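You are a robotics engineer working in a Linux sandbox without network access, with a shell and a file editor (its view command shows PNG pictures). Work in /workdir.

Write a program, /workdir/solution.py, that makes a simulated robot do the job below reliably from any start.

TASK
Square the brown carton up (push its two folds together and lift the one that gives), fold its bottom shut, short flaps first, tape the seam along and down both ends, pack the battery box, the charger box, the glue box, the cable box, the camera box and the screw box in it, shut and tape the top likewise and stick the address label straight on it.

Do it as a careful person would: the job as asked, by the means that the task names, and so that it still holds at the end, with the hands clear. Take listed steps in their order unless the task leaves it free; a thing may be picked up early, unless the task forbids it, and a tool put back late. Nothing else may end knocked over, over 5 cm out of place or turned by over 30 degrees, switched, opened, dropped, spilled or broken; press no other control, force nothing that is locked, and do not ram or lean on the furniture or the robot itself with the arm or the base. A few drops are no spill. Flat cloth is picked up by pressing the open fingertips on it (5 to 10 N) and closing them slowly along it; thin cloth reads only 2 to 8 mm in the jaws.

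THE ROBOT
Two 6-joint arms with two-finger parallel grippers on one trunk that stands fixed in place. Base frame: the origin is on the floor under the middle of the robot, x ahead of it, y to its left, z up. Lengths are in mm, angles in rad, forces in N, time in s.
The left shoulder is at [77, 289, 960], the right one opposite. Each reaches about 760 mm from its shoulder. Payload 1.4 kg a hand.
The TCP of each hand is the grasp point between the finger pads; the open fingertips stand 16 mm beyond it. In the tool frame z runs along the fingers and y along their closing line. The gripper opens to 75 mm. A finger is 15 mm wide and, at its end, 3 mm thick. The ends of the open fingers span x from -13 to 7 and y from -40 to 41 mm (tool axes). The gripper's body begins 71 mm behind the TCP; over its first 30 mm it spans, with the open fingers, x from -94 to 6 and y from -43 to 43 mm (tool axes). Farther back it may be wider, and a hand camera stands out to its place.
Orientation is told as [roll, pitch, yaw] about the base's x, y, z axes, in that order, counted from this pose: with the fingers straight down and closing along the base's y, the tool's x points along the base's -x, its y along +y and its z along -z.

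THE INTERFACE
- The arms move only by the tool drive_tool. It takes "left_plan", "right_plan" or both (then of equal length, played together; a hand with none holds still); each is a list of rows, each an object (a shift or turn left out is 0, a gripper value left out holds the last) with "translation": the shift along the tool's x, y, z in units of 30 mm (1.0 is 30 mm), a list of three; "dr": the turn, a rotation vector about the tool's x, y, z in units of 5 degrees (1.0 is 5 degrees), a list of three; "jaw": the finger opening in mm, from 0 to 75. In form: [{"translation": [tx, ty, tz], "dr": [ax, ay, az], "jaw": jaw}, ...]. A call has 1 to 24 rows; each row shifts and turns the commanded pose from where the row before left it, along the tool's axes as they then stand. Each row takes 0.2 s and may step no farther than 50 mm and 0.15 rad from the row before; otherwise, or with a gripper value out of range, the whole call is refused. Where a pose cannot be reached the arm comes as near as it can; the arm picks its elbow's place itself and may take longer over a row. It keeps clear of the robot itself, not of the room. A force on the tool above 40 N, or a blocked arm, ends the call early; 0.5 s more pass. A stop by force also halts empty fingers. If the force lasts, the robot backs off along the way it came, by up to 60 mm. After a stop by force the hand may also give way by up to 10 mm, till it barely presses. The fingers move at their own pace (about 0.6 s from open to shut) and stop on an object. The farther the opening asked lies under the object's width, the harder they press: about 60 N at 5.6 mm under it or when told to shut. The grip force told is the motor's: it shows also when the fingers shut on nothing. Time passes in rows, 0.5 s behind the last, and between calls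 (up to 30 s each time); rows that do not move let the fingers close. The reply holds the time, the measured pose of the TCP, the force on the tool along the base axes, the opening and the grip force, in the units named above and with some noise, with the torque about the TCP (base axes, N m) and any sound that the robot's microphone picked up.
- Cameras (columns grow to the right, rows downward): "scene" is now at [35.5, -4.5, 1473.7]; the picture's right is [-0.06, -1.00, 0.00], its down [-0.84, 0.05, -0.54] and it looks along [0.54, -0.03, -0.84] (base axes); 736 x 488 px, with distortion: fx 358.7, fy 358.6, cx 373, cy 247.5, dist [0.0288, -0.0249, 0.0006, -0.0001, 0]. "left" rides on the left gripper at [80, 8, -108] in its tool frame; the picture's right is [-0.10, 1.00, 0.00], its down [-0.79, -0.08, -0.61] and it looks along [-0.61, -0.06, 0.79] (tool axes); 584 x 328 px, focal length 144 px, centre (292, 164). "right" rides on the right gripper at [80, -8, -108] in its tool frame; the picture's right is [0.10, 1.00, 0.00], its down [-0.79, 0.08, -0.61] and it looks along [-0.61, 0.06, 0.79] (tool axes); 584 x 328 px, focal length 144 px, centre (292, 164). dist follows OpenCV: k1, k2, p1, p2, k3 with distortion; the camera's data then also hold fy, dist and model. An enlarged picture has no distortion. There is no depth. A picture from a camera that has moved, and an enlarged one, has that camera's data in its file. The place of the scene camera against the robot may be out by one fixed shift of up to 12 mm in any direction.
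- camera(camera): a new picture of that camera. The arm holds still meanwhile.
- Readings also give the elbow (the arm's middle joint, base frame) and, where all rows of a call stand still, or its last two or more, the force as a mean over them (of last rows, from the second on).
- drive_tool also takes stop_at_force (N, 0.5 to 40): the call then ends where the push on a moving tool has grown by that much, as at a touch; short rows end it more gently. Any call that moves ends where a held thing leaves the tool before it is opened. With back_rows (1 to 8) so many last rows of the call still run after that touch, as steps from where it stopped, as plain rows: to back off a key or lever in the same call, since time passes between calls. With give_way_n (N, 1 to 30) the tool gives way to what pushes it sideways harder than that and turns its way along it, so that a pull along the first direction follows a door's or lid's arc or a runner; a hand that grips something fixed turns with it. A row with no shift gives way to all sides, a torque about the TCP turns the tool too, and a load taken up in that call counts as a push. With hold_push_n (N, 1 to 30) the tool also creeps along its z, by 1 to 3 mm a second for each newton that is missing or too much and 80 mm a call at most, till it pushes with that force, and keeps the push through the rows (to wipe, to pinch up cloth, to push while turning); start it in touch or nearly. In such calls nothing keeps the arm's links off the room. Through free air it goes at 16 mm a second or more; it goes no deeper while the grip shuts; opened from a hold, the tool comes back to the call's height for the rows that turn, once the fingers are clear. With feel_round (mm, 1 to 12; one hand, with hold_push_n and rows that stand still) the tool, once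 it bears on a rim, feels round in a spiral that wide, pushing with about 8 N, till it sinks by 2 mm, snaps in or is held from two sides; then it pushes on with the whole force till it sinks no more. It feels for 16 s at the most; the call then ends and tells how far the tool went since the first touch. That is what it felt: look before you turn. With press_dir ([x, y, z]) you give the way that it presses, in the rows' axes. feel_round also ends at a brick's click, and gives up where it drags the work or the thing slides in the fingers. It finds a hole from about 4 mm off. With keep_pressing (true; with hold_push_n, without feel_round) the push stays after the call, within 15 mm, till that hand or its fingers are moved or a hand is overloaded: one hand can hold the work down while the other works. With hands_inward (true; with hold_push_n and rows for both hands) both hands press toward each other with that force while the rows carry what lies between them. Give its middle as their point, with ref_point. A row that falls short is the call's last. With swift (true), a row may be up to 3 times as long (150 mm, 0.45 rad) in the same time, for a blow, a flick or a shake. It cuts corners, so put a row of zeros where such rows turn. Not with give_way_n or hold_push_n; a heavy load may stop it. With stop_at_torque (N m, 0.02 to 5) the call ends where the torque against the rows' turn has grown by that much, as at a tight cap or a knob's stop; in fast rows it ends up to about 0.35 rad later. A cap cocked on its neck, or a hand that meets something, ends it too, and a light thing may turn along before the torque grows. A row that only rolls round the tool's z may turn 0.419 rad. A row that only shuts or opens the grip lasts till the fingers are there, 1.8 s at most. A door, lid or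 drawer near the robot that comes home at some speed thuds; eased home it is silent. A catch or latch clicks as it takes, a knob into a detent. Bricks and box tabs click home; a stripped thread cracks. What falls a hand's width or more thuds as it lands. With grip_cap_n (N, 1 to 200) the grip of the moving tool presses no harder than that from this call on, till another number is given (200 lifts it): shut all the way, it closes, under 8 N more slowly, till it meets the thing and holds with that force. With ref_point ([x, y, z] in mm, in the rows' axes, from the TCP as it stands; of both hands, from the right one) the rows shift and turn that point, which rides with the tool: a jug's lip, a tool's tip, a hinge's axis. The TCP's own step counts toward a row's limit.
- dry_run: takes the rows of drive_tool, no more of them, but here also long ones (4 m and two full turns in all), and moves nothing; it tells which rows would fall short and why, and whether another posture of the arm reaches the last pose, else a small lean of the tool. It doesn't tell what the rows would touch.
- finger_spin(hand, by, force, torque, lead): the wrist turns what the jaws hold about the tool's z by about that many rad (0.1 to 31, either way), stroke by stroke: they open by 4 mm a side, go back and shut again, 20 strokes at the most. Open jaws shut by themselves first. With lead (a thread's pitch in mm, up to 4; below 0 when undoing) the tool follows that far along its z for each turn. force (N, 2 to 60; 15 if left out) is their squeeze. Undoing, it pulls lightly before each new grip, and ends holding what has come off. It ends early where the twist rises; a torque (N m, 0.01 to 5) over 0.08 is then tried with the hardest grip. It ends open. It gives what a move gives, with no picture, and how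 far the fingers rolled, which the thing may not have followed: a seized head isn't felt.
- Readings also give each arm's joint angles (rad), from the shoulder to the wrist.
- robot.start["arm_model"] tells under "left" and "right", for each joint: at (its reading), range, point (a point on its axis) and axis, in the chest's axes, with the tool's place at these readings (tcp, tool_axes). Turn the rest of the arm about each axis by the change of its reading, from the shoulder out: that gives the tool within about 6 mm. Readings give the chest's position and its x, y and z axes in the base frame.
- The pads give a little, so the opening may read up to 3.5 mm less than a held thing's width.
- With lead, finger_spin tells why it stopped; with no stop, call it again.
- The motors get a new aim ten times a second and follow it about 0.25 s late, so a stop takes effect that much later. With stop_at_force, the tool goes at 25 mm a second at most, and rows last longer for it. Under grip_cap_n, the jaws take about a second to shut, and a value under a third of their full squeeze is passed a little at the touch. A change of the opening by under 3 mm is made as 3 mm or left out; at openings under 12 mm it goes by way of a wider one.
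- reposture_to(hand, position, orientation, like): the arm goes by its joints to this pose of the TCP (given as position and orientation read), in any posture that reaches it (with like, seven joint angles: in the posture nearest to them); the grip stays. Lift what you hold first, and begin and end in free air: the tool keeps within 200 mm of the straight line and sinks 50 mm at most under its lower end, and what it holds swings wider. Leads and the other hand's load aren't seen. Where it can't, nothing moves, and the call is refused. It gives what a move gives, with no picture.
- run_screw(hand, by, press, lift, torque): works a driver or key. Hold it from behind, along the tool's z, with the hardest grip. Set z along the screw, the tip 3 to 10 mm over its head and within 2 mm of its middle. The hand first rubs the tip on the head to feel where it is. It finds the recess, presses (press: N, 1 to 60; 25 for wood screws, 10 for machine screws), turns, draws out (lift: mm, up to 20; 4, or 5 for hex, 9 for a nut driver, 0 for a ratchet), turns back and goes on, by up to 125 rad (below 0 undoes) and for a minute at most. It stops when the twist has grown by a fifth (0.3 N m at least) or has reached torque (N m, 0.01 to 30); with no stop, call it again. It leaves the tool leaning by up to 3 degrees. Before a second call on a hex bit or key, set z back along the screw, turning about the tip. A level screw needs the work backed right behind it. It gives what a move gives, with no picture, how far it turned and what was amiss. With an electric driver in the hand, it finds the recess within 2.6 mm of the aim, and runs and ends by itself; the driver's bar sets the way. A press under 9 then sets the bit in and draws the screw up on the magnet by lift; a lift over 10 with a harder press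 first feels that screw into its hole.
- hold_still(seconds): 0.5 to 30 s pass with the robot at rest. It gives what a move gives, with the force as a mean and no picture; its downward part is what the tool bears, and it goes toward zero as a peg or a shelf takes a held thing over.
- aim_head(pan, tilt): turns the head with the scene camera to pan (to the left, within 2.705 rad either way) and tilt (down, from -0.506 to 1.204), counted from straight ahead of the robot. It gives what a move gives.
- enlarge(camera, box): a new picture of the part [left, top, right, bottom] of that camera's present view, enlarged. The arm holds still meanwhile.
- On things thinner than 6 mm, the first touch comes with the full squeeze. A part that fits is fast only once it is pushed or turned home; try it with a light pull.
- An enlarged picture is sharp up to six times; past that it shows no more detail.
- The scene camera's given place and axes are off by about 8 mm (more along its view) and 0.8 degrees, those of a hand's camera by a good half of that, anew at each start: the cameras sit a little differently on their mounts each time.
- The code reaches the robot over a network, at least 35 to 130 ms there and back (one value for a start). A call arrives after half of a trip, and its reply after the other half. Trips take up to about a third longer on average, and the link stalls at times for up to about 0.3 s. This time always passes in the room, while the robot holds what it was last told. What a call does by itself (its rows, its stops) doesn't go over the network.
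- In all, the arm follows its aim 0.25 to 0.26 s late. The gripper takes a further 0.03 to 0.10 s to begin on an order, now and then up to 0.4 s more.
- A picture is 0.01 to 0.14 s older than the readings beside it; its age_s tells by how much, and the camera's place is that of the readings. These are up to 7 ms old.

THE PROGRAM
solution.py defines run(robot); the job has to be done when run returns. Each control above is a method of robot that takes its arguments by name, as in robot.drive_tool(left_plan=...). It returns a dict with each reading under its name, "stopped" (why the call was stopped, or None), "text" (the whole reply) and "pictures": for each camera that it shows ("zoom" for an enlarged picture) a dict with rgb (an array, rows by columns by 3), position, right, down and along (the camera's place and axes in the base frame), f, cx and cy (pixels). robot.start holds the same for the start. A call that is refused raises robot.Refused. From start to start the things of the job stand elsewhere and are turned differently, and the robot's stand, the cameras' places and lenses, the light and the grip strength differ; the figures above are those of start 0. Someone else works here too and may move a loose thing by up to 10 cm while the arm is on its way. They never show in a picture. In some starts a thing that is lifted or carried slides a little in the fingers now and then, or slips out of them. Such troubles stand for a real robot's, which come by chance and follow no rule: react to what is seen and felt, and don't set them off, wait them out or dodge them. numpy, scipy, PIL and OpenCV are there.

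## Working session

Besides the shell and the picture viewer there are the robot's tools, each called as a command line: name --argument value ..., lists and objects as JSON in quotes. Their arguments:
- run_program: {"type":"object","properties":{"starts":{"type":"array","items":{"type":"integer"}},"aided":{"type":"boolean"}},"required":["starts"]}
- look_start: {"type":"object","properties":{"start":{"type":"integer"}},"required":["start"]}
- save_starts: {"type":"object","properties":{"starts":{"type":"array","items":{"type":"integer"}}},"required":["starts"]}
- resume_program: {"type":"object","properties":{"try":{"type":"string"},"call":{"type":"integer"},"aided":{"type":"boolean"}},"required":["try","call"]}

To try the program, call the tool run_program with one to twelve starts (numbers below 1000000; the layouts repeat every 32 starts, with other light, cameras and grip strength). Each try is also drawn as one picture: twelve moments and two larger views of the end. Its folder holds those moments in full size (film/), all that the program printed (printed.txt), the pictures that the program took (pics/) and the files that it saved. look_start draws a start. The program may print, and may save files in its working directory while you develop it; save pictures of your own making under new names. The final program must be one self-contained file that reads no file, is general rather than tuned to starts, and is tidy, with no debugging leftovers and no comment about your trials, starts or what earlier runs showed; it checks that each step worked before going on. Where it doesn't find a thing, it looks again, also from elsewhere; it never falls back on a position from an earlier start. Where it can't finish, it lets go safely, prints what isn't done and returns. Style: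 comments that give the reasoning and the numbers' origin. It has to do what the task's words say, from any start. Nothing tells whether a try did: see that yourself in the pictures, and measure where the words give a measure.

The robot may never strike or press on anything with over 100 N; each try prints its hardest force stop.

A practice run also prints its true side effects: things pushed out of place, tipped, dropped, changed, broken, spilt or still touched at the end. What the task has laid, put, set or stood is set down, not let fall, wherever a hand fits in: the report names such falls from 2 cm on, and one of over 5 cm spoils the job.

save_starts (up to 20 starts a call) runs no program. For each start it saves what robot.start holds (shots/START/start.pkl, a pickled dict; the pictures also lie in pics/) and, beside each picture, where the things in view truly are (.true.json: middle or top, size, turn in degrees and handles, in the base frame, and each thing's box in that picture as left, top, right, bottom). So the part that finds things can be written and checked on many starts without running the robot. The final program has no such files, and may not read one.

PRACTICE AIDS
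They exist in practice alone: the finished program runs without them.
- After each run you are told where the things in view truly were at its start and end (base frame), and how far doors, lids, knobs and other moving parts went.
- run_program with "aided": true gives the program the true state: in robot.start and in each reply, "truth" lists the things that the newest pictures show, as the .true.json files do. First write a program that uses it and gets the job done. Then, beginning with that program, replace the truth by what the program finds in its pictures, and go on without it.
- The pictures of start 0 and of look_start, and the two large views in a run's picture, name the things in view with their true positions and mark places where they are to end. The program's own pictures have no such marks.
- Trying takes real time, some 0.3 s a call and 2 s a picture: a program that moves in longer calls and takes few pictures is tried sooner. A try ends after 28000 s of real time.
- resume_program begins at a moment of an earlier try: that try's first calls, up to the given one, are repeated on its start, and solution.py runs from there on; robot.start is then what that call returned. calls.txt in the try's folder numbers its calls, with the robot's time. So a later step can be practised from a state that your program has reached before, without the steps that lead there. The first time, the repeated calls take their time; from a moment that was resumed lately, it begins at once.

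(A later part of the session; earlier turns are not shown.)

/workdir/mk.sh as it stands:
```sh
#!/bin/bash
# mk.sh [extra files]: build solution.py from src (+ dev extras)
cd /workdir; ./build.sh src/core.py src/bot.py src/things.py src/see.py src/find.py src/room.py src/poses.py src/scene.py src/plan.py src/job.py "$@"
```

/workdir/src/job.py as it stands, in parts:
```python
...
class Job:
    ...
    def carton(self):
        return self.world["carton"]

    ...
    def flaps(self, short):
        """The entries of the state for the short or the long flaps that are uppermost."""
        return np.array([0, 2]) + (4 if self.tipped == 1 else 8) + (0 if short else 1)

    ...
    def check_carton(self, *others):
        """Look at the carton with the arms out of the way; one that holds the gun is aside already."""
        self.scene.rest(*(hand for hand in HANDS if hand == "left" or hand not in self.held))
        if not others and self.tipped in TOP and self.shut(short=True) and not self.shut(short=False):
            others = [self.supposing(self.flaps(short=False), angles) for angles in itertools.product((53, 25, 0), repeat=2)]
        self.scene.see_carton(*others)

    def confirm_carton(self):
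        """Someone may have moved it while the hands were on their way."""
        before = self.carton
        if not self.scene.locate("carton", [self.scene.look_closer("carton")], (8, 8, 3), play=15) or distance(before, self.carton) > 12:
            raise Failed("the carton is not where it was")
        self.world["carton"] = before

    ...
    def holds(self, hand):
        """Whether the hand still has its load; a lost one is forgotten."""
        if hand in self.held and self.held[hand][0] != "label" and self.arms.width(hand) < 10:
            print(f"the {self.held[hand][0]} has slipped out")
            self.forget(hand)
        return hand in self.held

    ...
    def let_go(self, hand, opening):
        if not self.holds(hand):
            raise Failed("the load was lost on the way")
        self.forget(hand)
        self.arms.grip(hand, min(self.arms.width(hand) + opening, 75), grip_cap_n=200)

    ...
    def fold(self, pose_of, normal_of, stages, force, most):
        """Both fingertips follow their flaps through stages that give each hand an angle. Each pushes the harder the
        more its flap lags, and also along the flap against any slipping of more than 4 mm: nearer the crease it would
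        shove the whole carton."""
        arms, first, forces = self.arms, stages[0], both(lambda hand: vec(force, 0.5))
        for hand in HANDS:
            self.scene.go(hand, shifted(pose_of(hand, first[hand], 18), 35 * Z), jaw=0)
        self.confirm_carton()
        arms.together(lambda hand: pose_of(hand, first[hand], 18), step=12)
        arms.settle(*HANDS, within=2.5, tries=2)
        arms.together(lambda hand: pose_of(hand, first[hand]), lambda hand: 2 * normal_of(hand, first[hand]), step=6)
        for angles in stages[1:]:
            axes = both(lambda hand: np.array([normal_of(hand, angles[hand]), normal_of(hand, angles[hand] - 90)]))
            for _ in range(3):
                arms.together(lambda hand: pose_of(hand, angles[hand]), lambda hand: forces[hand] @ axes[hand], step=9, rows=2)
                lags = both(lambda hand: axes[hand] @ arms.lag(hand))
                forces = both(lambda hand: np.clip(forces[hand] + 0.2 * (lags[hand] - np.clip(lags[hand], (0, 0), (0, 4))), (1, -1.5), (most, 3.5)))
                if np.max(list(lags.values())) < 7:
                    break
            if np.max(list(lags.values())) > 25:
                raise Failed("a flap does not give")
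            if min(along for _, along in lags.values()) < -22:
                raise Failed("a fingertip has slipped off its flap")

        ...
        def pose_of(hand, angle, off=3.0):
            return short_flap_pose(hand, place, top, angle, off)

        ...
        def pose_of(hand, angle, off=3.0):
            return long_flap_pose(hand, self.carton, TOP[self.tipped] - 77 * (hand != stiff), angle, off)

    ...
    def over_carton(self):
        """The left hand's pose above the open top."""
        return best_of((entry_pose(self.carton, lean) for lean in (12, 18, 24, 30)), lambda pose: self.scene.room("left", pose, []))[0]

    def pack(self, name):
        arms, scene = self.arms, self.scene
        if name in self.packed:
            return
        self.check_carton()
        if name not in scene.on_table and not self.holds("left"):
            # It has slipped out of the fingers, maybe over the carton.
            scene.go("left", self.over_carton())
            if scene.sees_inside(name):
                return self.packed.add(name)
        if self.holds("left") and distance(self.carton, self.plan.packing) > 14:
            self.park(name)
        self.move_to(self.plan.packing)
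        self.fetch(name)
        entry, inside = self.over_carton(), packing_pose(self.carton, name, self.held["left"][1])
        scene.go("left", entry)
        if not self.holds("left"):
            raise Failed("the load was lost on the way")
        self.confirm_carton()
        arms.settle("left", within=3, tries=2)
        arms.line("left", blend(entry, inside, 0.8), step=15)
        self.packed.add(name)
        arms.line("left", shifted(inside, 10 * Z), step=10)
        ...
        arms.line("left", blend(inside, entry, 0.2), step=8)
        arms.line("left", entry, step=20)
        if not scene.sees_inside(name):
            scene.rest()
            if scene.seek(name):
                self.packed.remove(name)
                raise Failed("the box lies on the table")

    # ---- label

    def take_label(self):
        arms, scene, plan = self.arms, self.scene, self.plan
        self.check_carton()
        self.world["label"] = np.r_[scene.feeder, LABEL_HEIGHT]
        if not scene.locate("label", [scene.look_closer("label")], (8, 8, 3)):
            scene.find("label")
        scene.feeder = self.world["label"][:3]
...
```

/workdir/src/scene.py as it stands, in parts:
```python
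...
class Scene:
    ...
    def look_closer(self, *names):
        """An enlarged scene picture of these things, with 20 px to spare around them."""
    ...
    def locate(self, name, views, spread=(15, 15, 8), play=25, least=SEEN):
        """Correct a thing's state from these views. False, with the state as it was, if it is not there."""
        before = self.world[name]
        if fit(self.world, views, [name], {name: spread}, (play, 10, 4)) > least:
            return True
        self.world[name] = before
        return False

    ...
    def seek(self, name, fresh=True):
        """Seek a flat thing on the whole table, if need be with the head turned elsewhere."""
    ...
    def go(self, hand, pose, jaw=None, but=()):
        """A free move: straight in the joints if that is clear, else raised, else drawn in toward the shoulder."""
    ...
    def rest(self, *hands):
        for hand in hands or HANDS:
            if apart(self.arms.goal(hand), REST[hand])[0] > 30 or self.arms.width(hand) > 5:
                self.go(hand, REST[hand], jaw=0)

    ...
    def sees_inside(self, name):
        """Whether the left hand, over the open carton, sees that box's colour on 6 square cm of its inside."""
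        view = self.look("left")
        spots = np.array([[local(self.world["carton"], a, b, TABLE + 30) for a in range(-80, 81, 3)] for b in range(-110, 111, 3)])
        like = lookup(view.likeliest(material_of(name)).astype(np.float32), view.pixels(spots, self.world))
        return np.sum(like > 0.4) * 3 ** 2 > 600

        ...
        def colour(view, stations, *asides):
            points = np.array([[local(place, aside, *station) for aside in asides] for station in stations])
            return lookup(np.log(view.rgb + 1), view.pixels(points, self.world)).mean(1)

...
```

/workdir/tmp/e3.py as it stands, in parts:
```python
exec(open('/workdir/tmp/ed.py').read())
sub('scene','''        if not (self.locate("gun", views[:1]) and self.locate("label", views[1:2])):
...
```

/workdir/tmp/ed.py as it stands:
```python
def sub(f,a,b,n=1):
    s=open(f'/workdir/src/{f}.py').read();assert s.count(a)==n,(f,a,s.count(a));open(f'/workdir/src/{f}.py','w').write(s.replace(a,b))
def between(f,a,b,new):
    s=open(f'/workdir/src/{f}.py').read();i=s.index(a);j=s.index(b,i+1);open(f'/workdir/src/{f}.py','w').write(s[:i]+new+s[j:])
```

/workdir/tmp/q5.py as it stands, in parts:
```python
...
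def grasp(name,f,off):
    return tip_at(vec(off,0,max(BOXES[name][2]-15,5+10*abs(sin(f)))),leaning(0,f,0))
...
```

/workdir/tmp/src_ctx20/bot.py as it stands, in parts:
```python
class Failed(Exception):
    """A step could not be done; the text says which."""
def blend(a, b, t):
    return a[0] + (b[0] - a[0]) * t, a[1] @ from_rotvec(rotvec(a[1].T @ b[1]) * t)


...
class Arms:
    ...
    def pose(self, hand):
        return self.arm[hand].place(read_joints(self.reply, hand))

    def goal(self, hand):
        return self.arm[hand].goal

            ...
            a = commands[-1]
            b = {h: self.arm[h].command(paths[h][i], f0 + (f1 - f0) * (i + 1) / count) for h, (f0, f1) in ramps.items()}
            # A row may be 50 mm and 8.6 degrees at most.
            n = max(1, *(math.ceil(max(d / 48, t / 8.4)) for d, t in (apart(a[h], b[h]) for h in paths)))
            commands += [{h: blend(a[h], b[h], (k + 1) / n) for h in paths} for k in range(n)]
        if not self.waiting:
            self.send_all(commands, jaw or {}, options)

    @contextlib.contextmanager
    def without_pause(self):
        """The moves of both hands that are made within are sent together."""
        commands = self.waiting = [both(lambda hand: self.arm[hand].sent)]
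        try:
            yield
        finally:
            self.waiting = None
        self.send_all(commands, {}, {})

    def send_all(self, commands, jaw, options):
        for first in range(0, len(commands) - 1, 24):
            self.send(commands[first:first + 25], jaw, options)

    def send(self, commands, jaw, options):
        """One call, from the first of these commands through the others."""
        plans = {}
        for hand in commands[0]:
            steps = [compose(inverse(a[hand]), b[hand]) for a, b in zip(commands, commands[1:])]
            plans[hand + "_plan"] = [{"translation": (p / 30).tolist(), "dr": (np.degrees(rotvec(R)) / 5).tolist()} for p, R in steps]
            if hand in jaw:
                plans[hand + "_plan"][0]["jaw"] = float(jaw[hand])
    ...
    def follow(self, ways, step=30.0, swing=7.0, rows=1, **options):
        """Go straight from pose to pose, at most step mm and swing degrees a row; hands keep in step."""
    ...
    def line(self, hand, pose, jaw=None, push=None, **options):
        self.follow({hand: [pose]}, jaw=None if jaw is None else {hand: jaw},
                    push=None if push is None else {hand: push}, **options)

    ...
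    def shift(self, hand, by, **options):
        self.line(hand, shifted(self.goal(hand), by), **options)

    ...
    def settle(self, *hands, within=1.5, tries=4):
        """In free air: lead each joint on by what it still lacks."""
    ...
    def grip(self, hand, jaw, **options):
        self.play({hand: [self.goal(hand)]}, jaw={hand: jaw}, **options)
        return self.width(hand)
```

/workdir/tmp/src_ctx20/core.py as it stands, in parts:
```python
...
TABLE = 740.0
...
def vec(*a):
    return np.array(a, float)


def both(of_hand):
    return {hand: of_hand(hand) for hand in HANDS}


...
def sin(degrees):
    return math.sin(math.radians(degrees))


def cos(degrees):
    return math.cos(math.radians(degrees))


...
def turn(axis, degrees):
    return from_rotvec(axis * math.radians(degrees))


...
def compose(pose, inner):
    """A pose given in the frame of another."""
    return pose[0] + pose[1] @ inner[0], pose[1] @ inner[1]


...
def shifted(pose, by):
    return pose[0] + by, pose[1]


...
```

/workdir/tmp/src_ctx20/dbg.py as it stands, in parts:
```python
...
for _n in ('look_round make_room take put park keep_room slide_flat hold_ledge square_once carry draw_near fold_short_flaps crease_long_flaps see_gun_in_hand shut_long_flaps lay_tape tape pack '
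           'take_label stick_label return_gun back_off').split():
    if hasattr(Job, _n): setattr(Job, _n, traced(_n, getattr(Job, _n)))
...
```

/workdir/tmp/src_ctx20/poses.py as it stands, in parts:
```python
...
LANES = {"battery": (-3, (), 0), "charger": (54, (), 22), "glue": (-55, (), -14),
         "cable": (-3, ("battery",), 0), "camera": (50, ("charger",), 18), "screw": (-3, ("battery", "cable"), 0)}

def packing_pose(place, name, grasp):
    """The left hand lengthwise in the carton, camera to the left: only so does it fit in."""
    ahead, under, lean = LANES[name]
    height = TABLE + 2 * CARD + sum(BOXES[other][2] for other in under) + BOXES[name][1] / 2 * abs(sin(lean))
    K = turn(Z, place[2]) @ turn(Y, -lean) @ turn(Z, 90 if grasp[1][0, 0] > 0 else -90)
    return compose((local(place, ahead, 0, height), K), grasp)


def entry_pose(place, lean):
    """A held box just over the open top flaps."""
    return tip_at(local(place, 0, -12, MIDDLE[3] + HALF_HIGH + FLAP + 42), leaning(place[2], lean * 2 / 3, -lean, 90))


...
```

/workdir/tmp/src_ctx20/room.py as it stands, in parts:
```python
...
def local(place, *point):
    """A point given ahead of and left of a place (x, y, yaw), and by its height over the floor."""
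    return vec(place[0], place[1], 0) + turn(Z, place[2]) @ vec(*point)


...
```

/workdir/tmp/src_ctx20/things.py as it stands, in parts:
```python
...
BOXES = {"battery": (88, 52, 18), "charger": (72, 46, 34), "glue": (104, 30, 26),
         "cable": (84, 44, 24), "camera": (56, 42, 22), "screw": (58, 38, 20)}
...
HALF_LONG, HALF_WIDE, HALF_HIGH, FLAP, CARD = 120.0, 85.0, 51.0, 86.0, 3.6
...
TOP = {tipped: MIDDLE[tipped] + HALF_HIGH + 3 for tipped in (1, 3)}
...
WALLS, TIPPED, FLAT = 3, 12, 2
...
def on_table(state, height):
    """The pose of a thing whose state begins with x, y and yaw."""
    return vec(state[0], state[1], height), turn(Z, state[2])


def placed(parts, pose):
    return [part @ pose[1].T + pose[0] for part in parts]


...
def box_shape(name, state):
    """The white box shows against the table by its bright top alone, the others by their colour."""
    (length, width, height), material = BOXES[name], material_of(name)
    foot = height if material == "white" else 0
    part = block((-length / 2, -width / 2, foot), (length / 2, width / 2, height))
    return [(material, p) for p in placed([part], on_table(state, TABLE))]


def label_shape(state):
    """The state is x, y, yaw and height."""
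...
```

```bash
cd /workdir && cat > tmp/e4.py <<'E'
exec(open('/workdir/tmp/ed.py').read())
sub('things','''    """The white box shows against the table by its bright top alone, the others by their colour."""''',
'''    """The state is x, y, yaw and, in the carton, the height of the underside. The white box shows against the table by
    its bright top alone, the others by their colour."""''')
sub('things','''placed([part], on_table(state, TABLE))]


def label_shape''','''placed([part], on_table(state, state[3] if len(state) > 3 else TABLE))]


def label_shape''')
between('poses','def packing_pose','def entry_pose','''def berth(carton, name):
    """A box's state in the carton, midway between its ends even where the walls are a little out of square."""
    ahead, under, _ = LANES[name]
    middle = local(carton, ahead, -(HALF_WIDE + ahead) * cos(carton[WALLS]), 0)
    return vec(*middle[:2], carton[2] + 90, TABLE + 2 * CARD + sum(BOXES[other][2] for other in under))


def leeway(name, underside):
    """How far a box may lie off the carton's middle and still leave 5 mm to the edges of the short flaps."""
    below_crease = TOP[3] - 4 - underside - BOXES[name][2]
    return HALF_LONG - math.sqrt(max(FLAP ** 2 - below_crease ** 2, 0)) - BOXES[name][0] / 2 - 5


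def packing_pose(carton, name, grasp):
    """The left hand lengthwise in the carton, camera to the left: only so does it fit in."""
    (x, y, _, underside), lean = berth(carton, name), LANES[name][2]
    K = turn(Z, carton[2]) @ turn(Y, -lean) @ turn(Z, 90 if grasp[1][0, 0] > 0 else -90)
    return compose((vec(x, y, underside + BOXES[name][1] / 2 * abs(sin(lean))), K), grasp)


''')
between('job','''        entry, inside = self.over_carton(), packing_pose''','''    # ---- label''','''        grasp = self.held["left"][1]
        scene.go("left", self.over_carton())
        if not self.holds("left"):
            raise Failed("the load was lost on the way")
        with self.in_carton(packing_pose(self.carton, name, grasp)):
            self.packed.add(name)
            arms.shift("left", -12 * Z, step=4)
            self.let_go("left", 13)
        if not scene.sees_inside(name):
            scene.rest()
            if scene.seek(name):
                self.packed.remove(name)
                raise Failed("the box lies on the table")
        elif LANES[name][1]:
            self.centre_in_carton(name, grasp)

    def centre_in_carton(self, name, grasp):
        """A box that lies on others must keep clear of the short flaps; else it is taken again and slid to the middle."""
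        arms, scene = self.arms, self.scene
        for _ in range(2):
            self.check_carton()
            place = self.world[name] = berth(self.carton, name)
            # The near flap hides about half of it.
            scene.locate(name, [scene.look_closer("carton")], (6, 15, 3), play=15, least=0.3)
            off = turn(Z, self.carton[2]) @ Y
            off *= off[:2] @ (self.world[name] - place)[:2]
            if np.linalg.norm(off) < leeway(name, place[3]):
                return
            scene.go("left", self.over_carton(), jaw=BOXES[name][1] + 14)
            with self.in_carton(shifted(packing_pose(self.carton, name, grasp), off)):
                arms.settle("left", within=2, tries=2)
                arms.shift("left", -10 * Z, step=4)
                arms.grip("left", 0, grip_cap_n=40)
                arms.line("left", shifted(arms.pose("left"), 2 * Z - off), step=3)
                arms.settle("left", tries=3)
                arms.grip("left", BOXES[name][1] + 13, grip_cap_n=200)

''')
sub('job','''    def pack(self, name):
''','''    @contextlib.contextmanager
    def in_carton(self, pose):
        """The left hand goes from over the carton to 10 mm above this pose, and afterwards out again."""
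        arms, entry = self.arms, self.arms.goal("left")
        self.confirm_carton()
        arms.settle("left", within=3, tries=2)
        arms.line("left", blend(entry, pose, 0.8), step=15)
        arms.line("left", shifted(pose, 10 * Z), step=10)
        yield
        arms.line("left", blend(pose, entry, 0.2), step=8)
        arms.line("left", entry, step=20)

    def pack(self, name):
''')
sub('job','''        for angles in stages[1:]:
            axes''','''        for done, angles in enumerate(stages[1:]):
            axes''')
sub('job','''            if np.max(list(lags.values())) > 25:
                raise''','''            if np.max(list(lags.values())) > 25:
                arms.follow(both(lambda hand: [pose_of(hand, stage[hand], 10) for stage in stages[done::-1]]), push=both(lambda hand: 0 * Z), step=12)
                raise''')
E
python3 tmp/e4.py; grep -n 'packing_pose\|LANES' src/*.py | grep -v '^src/poses\|^src/job'; sed -n 233,245p src/bot.py; cat rs.sh; grep -n '====\|> pack' runs/119_start1030/log.txt | head -20
```

```text
src/plan.py:129:                yield "left", packing_pose(place, name, grasps_for(name, upright=True)[0]), (0, 0, 0), EMPTY
        for _ in range(2):
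            self.shift(hand, -np.clip(self.lag(hand)[2], -8, 8) * Z, rows=2)

    def hold(self, seconds):
        self.reply = self.robot.hold_still(seconds=seconds)

    def grip(self, hand, jaw, **options):
        self.play({hand: [self.goal(hand)]}, jaw={hand: jaw}, **options)
        return self.width(hand)
#!/bin/bash
# rs.sh "RUN RUN.." "step name" [files]: build for resume_program at the start of that step of these runs (prints the call numbers)
cd /workdir; t=$1; s=$2; shift; shift
python3 - "$t" "$s" <<'P'
import pickle,base64,sys,glob
out=[]
for r in sys.argv[1].split():
  for d in sorted(glob.glob(f'/workdir/runs/{r}*')):
    found=[x for x in pickle.load(open(d+'/rec.pkl','rb'))['states'] if x[1]==sys.argv[2]]
    if not found: continue
    n,name,st=found[0]
    t=[float(l[1:l.index(']')].split()[1]) for l in open(d+'/log.txt') if '===== '+name in l][0]
    out.append((t,name,base64.b64encode(st)));print(d,'call',n,'t',t)
open('/workdir/tmp/old.py','w').write(f'OLDS={out!r}\n')
P
./mk.sh src/dbg.py tmp/old.py "$@"
1:[  0    0] ===== look round
59:[ 42   78] ===== make room
122:[ 94  154] ===== square the carton up
219:[151  275] ===== turn its bottom up
244:[168  311] ===== fold the bottom flaps
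302:[217  411] ===== tape the bottom
449:[311  580] ===== stand it upright
522:[363  670] ===== pack the battery box
523:[363  670] > pack battery
545:[384  703] ===== pack the charger box
546:[384  703] > pack charger
569:[406  741] ===== pack the glue box
570:[406  741] > pack glue
593:[428  777] ===== pack the cable box
594:[428  777] > pack cable
615:[448  814] ===== pack the camera box
616:[448  814] > pack camera
641:[472  852] ===== pack the screw box
642:[472  852] > pack screw
667:[496  889] ===== fold the top flaps
```

```bash
cd /workdir && cat > tmp/e5.py <<'E'
exec(open('/workdir/tmp/ed.py').read())
sub('plan','packing_pose(place, name,','packing_pose(np.r_[place, 90], name,')
sub('job','''            self.packed.add(name)
            arms.shift("left", -12 * Z, step=4)
            self.let_go("left", 13)
''','''            arms.shift("left", -12 * Z, step=4)
            self.let_go("left", 13)
            self.packed.add(name)
''')
sub('dbg',"'take_label stick_label","'centre_in_carton take_label stick_label")
E
python3 tmp/e5.py; cat > tmp/x_p.py <<'E'
_pp = packing_pose; FORCED = {'cable': 8, 'screw': -11}
def packing_pose(c, name, grasp):
    return shifted(_pp(c, name, grasp), FORCED.pop(name, 0) * Y)
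STOP_AFTER = 'fold the top flaps'
E
./rs.sh 119_start1030 "pack the cable box" tmp/x_p.py
```

```text
/workdir/runs/119_start1030 call 428 t 777.0
```

resume_program --try "runs/119_start1030" --call 428

```text
start 1030: the program ran to its end; ended at 1073 s after 179 calls; force stops 0; side effects: none; picture: runs/120_start1030/film.png
truly, at the start (base frame, mm): battery box middle [377.0, 176.0, 749.0], turned -175.0 degrees; brown carton inside top [395.0, -55.0, 828.0], turned -90.0 degrees; charger box middle [277.0, 219.0, 757.0], turned 88.0 degrees; glue box middle [316.0, 311.0, 753.0], turned 32.0 degrees; cable box middle [499.0, 123.0, 752.0], turned 108.0 degrees; camera box middle [470.0, 236.0, 751.0], turned 79.0 degrees; screw box middle [525.0, 360.0, 750.0], turned -80.0 degrees; address label middle [615.0, 200.0, 815.0], turned -90.0 degrees; brown carton left bottom flap middle [350.0, -20.0, 749.0], turned to 0.0 degrees (shut 90.0, open 0.0); brown carton front bottom flap middle [346.0, -55.0, 742.0], turned to 0.0 degrees (shut 90.0, open 0.0); brown carton left wall middle [440.0, -20.0, 749.0], turned to 2.0 degrees (shut 90.0, open 0.0); brown carton back bottom flap middle [346.0, -225.0, 752.0], turned to 0.0 degrees (shut 90.0, open 0.0); brown carton back wall middle [440.0, -225.0, 752.0], turned to 178.0 degrees (shut 90.0, open 0.0); brown carton left top flap middle [530.0, -20.0, 749.0], turned to 0.0 degrees (shut 90.0, open 0.0); brown carton front top flap middle [534.0, -55.0, 742.0], turned to 0.0 degrees (shut 90.0, open 0.0); brown carton back top flap middle [534.0, -225.0, 752.0], turned to 0.0 degrees (shut 90.0, open 0.0)
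truly, at the end (base frame, mm): brown carton middle [488.0, -44.0, 792.0], turned -91.0 degrees; battery box middle [400.0, -41.0, 756.0], turned 89.0 degrees; brown carton inside top [401.0, -43.0, 748.0], turned -91.0 degrees; charger box middle [457.0, -44.0, 762.0], turned 90.0 degrees; glue box middle [347.0, -35.0, 760.0], turned -91.0 degrees; cable box middle [395.0, -43.0, 777.0], turned -92.0 degrees; camera box middle [451.0, -45.0, 790.0], turned 91.0 degrees; screw box middle [395.0, -47.0, 799.0], turned -92.0 degrees; address label middle [615.0, 200.0, 815.0], turned -90.0 degrees; red tape gun middle [450.0, -521.0, 769.0], turned 5.0 degrees
truly, parts that move: brown carton left bottom flap turns from 90 (shut) to 0 (open) degrees: 0 at the start, 0 to 157.4 on the way, 89.8 at the end; brown carton front bottom flap turns from 90 (shut) to 0 (open) degrees: 0 at the start, -0.1 to 90.4 on the way, 90 at the end; brown carton left wall turns from 90 (shut) to 0 (open) degrees: 2 at the start, 2 to 135 on the way, 87.9 at the end; brown carton back bottom flap turns from 90 (shut) to 0 (open) degrees: 0 at the start, 0 to 90.4 on the way, 90 at the end; brown carton back wall turns from 90 (shut) to 0 (open) degrees: 178 at the start, 45 to 178 on the way, 92.1 at the end; brown carton left top flap turns from 90 (shut) to 0 (open) degrees: 0 at the start, -1.5 to 155.6 on the way, 92.4 at the end; brown carton front top flap turns from 90 (shut) to 0 (open) degrees: 0 at the start, -1.3 to 90.3 on the way, 53 at the end; brown carton back top flap turns from 90 (shut) to 0 (open) degrees: 0 at the start, -0.6 to 90.3 on the way, 53.2 at the end
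Not done: fold the top flaps; tape the top; stick the label on
```

```bash
cd /workdir && grep -A27 '> centre_in' runs/120_start1030/log.txt | cut -c1-120 | grep -v 'm[0-9]* l:\[1[0-9][0-9] 54\|FIT carton' | head -64
```

```text
[ 24  817]  > centre_in_carton cable
[ 25  822]   m24 l:[219 542 981] lag[-68   0   3] P[0 0 0] w0 
[ 28  823]   FIT cable 0.51 [28] [397.  -40.4  89.6 765.2] | true None
[ 29  829]   m24 l:[453  39 973] lag[-55 -98  -1] P[0 0 0] w58 
[ 30  830]   m3 l:[400 -60 971] lag[-1  2  1] P[0 0 0] w58 
[ 32  833]   m11 l:[397 -55 810] lag[-1 -3  3] P[0 0 0] w58 
[ 33  834]   m3 l:[396 -57 780] lag[-1 -1  4] P[0 0 0] w58 
[ 34  835]   m1 l:[399 -61 787] lag[-4  3 -3] P[0 0 0] w58 
[ 35  836]   m1 l:[396 -60 784] lag[-1  3 -1] P[0 0 0] w58 
[ 36  837]   m3 l:[396 -60 775] lag[-1  2 -2] P[0 0 0] w58 
[ 37  839]   m1 l:[396 -60 773] lag[-1  2  1] P[0 0 0] w43 
[ 38  840]   m4 l:[395 -67 774] lag[ 0 -2  1] P[0 0 0] w43 
[ 39  841]   m1 l:[395 -68 774] lag[0 0 1] P[0 0 0] w43 
[ 40  842]   m1 l:[395 -68 774] lag[ 1 -1  1] P[0 0 0] w57 
[ 41  843]   m5 l:[396 -57 811] lag[-1 -1  3] P[0 0 0] w57 
[ 42  845]   m8 l:[399 -59 970] lag[0 0 1] P[0 0 0] w57 
[ 43  851]   m24 l:[218 540 982] lag[-67   2   2] P[0 0 0] w0 
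[ 46  852]   FIT cable 0.51 [46] [396.7 -48.   88.8 765.2] | true None
[ 46  852] ===== pack the camera box
[ 46  852] > pack camera
[ 47  852]  > take camera
[ 48  858]   m24 l:[461 214 797] lag[2 0 5] P[0 0 0] w66 
--
[ 67  883]  > centre_in_carton camera
[ 68  888]   m24 l:[220 541 983] lag[-68   2   1] P[0 0 0] w0 
[ 71  890]   FIT camera 0.92 [71] [446.9 -48.6  90.  781.2] | true None
[ 71  890] ===== pack the screw box
[ 71  890] > pack screw
[ 72  890]  > take screw
[ 73  895]   m21 l:[525 337 803] lag[-1  0 -2] P[0 0 0] w62 
[ 74  895]   FIT screw 1.00 [74] [523.5 354.1 -80. ] | true None
[ 75  896]   m2 l:[528 335 775] lag[-1  1  0] P[0 0 0] w62 
[ 76  897]   m1 l:[525 338 771] lag[ 2 -2  3] P[0 0 0] w62 
[ 77  897]   m1 l:[530 337 779] lag[-4  0 -4] P[0 0 0] w62 
[ 78  898]   m1 l:[530 337 777] lag[-4  0 -2] P[0 0 0] w62 
[ 79  900]   m4 l:[528 336 748] lag[-1  0 -1] P[0 0 0] w62 
[ 80  901]   m1 l:[527 337 748] lag[-1  0 -1] P[0 0 0] w37 
[ 81  902]   m1 l:[527 337 748] lag[-1  0 -1] P[0 0 0] w37 
[ 82  904]   m5 l:[524 336 794] lag[2 1 8] P[0 0 0] w37 
[ 83  909]  m24 l:[ 380  -33 1016] lag[ 19 -26 -45] P[0 0 0] w37 
[ 84  910]  m3 l:[399 -57 969] lag[-1 -2  2] P[0 0 0] w37 
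[ 86  913]  m10 l:[397 -74 830] lag[-1 -2  2] P[0 0 0] w37 
[ 87  914]  m3 l:[396 -77 805] lag[-1 -2  3] P[0 0 0] w37 
[ 88  915]  m3 l:[396 -78 799] lag[-1 -1 -4] P[0 0 0] w37 
[ 89  916]  m1 l:[395 -77 794] lag[ 0 -3  1] P[0 0 0] w50 
[ 90  918]  m5 l:[396 -73 828] lag[ 0 -2  4] P[0 0 0] w50 
[ 91  920]  m7 l:[401 -58 970] lag[-3 -1  2] P[0 0 0] w50 
[ 92  920]  > centre_in_carton screw
[ 93  925]   m24 l:[221 541 983] lag[-69   2   1] P[0 0 0] w0 
[ 96  926]   FIT screw 0.47 [96] [396.1 -57.5  90.4 789.2] | true None
[ 97  932]   m24 l:[457  41 973] lag[-58 -99  -2] P[0 0 0] w52 
[ 98  933]   m3 l:[400 -58 970] lag[-2 -1  2] P[0 0 0] w52 
[100  936]   m10 l:[398 -72 830] lag[-2 -1  2] P[0 0 0] w52 
[101  937]   m3 l:[397 -76 807] lag[-2  0  0] P[0 0 0] w52 
[102  938]   m1 l:[397 -79 808] lag[-2  3 -1] P[0 0 0] w52 
[103  939]   m1 l:[393 -73 803] lag[ 2 -3  4] P[0 0 0] w52 
[104  940]   m3 l:[392 -73 794] lag[ 3 -3  3] P[0 0 0] w52 
[105  942]   m1 l:[392 -73 792] lag[ 3 -3  5] P[0 0 0] w37 
[106  943]   m4 l:[393 -62 793] lag[-1 -2  1] P[0 0 0] w37 
[107  944]   m1 l:[389 -64 793] lag[ 3 -1  1] P[0 0 0] w37 
[108  945]   m1 l:[393 -65 793] lag[-1  0  1] P[0 0 0] w37 
[109  945]   m1 l:[392 -66 793] lag[-1  2  1] P[0 0 0] w37 
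[110  946]   m1 l:[392 -66 793] lag[0 1 1] P[0 0 0] w51 
[111  948]   m5 l:[397 -72 831] lag[-2  0  1] P[0 0 0] w51 
```

```bash
cd /workdir && ./mk.sh src/dbg.py
```

```text
(no output)
```

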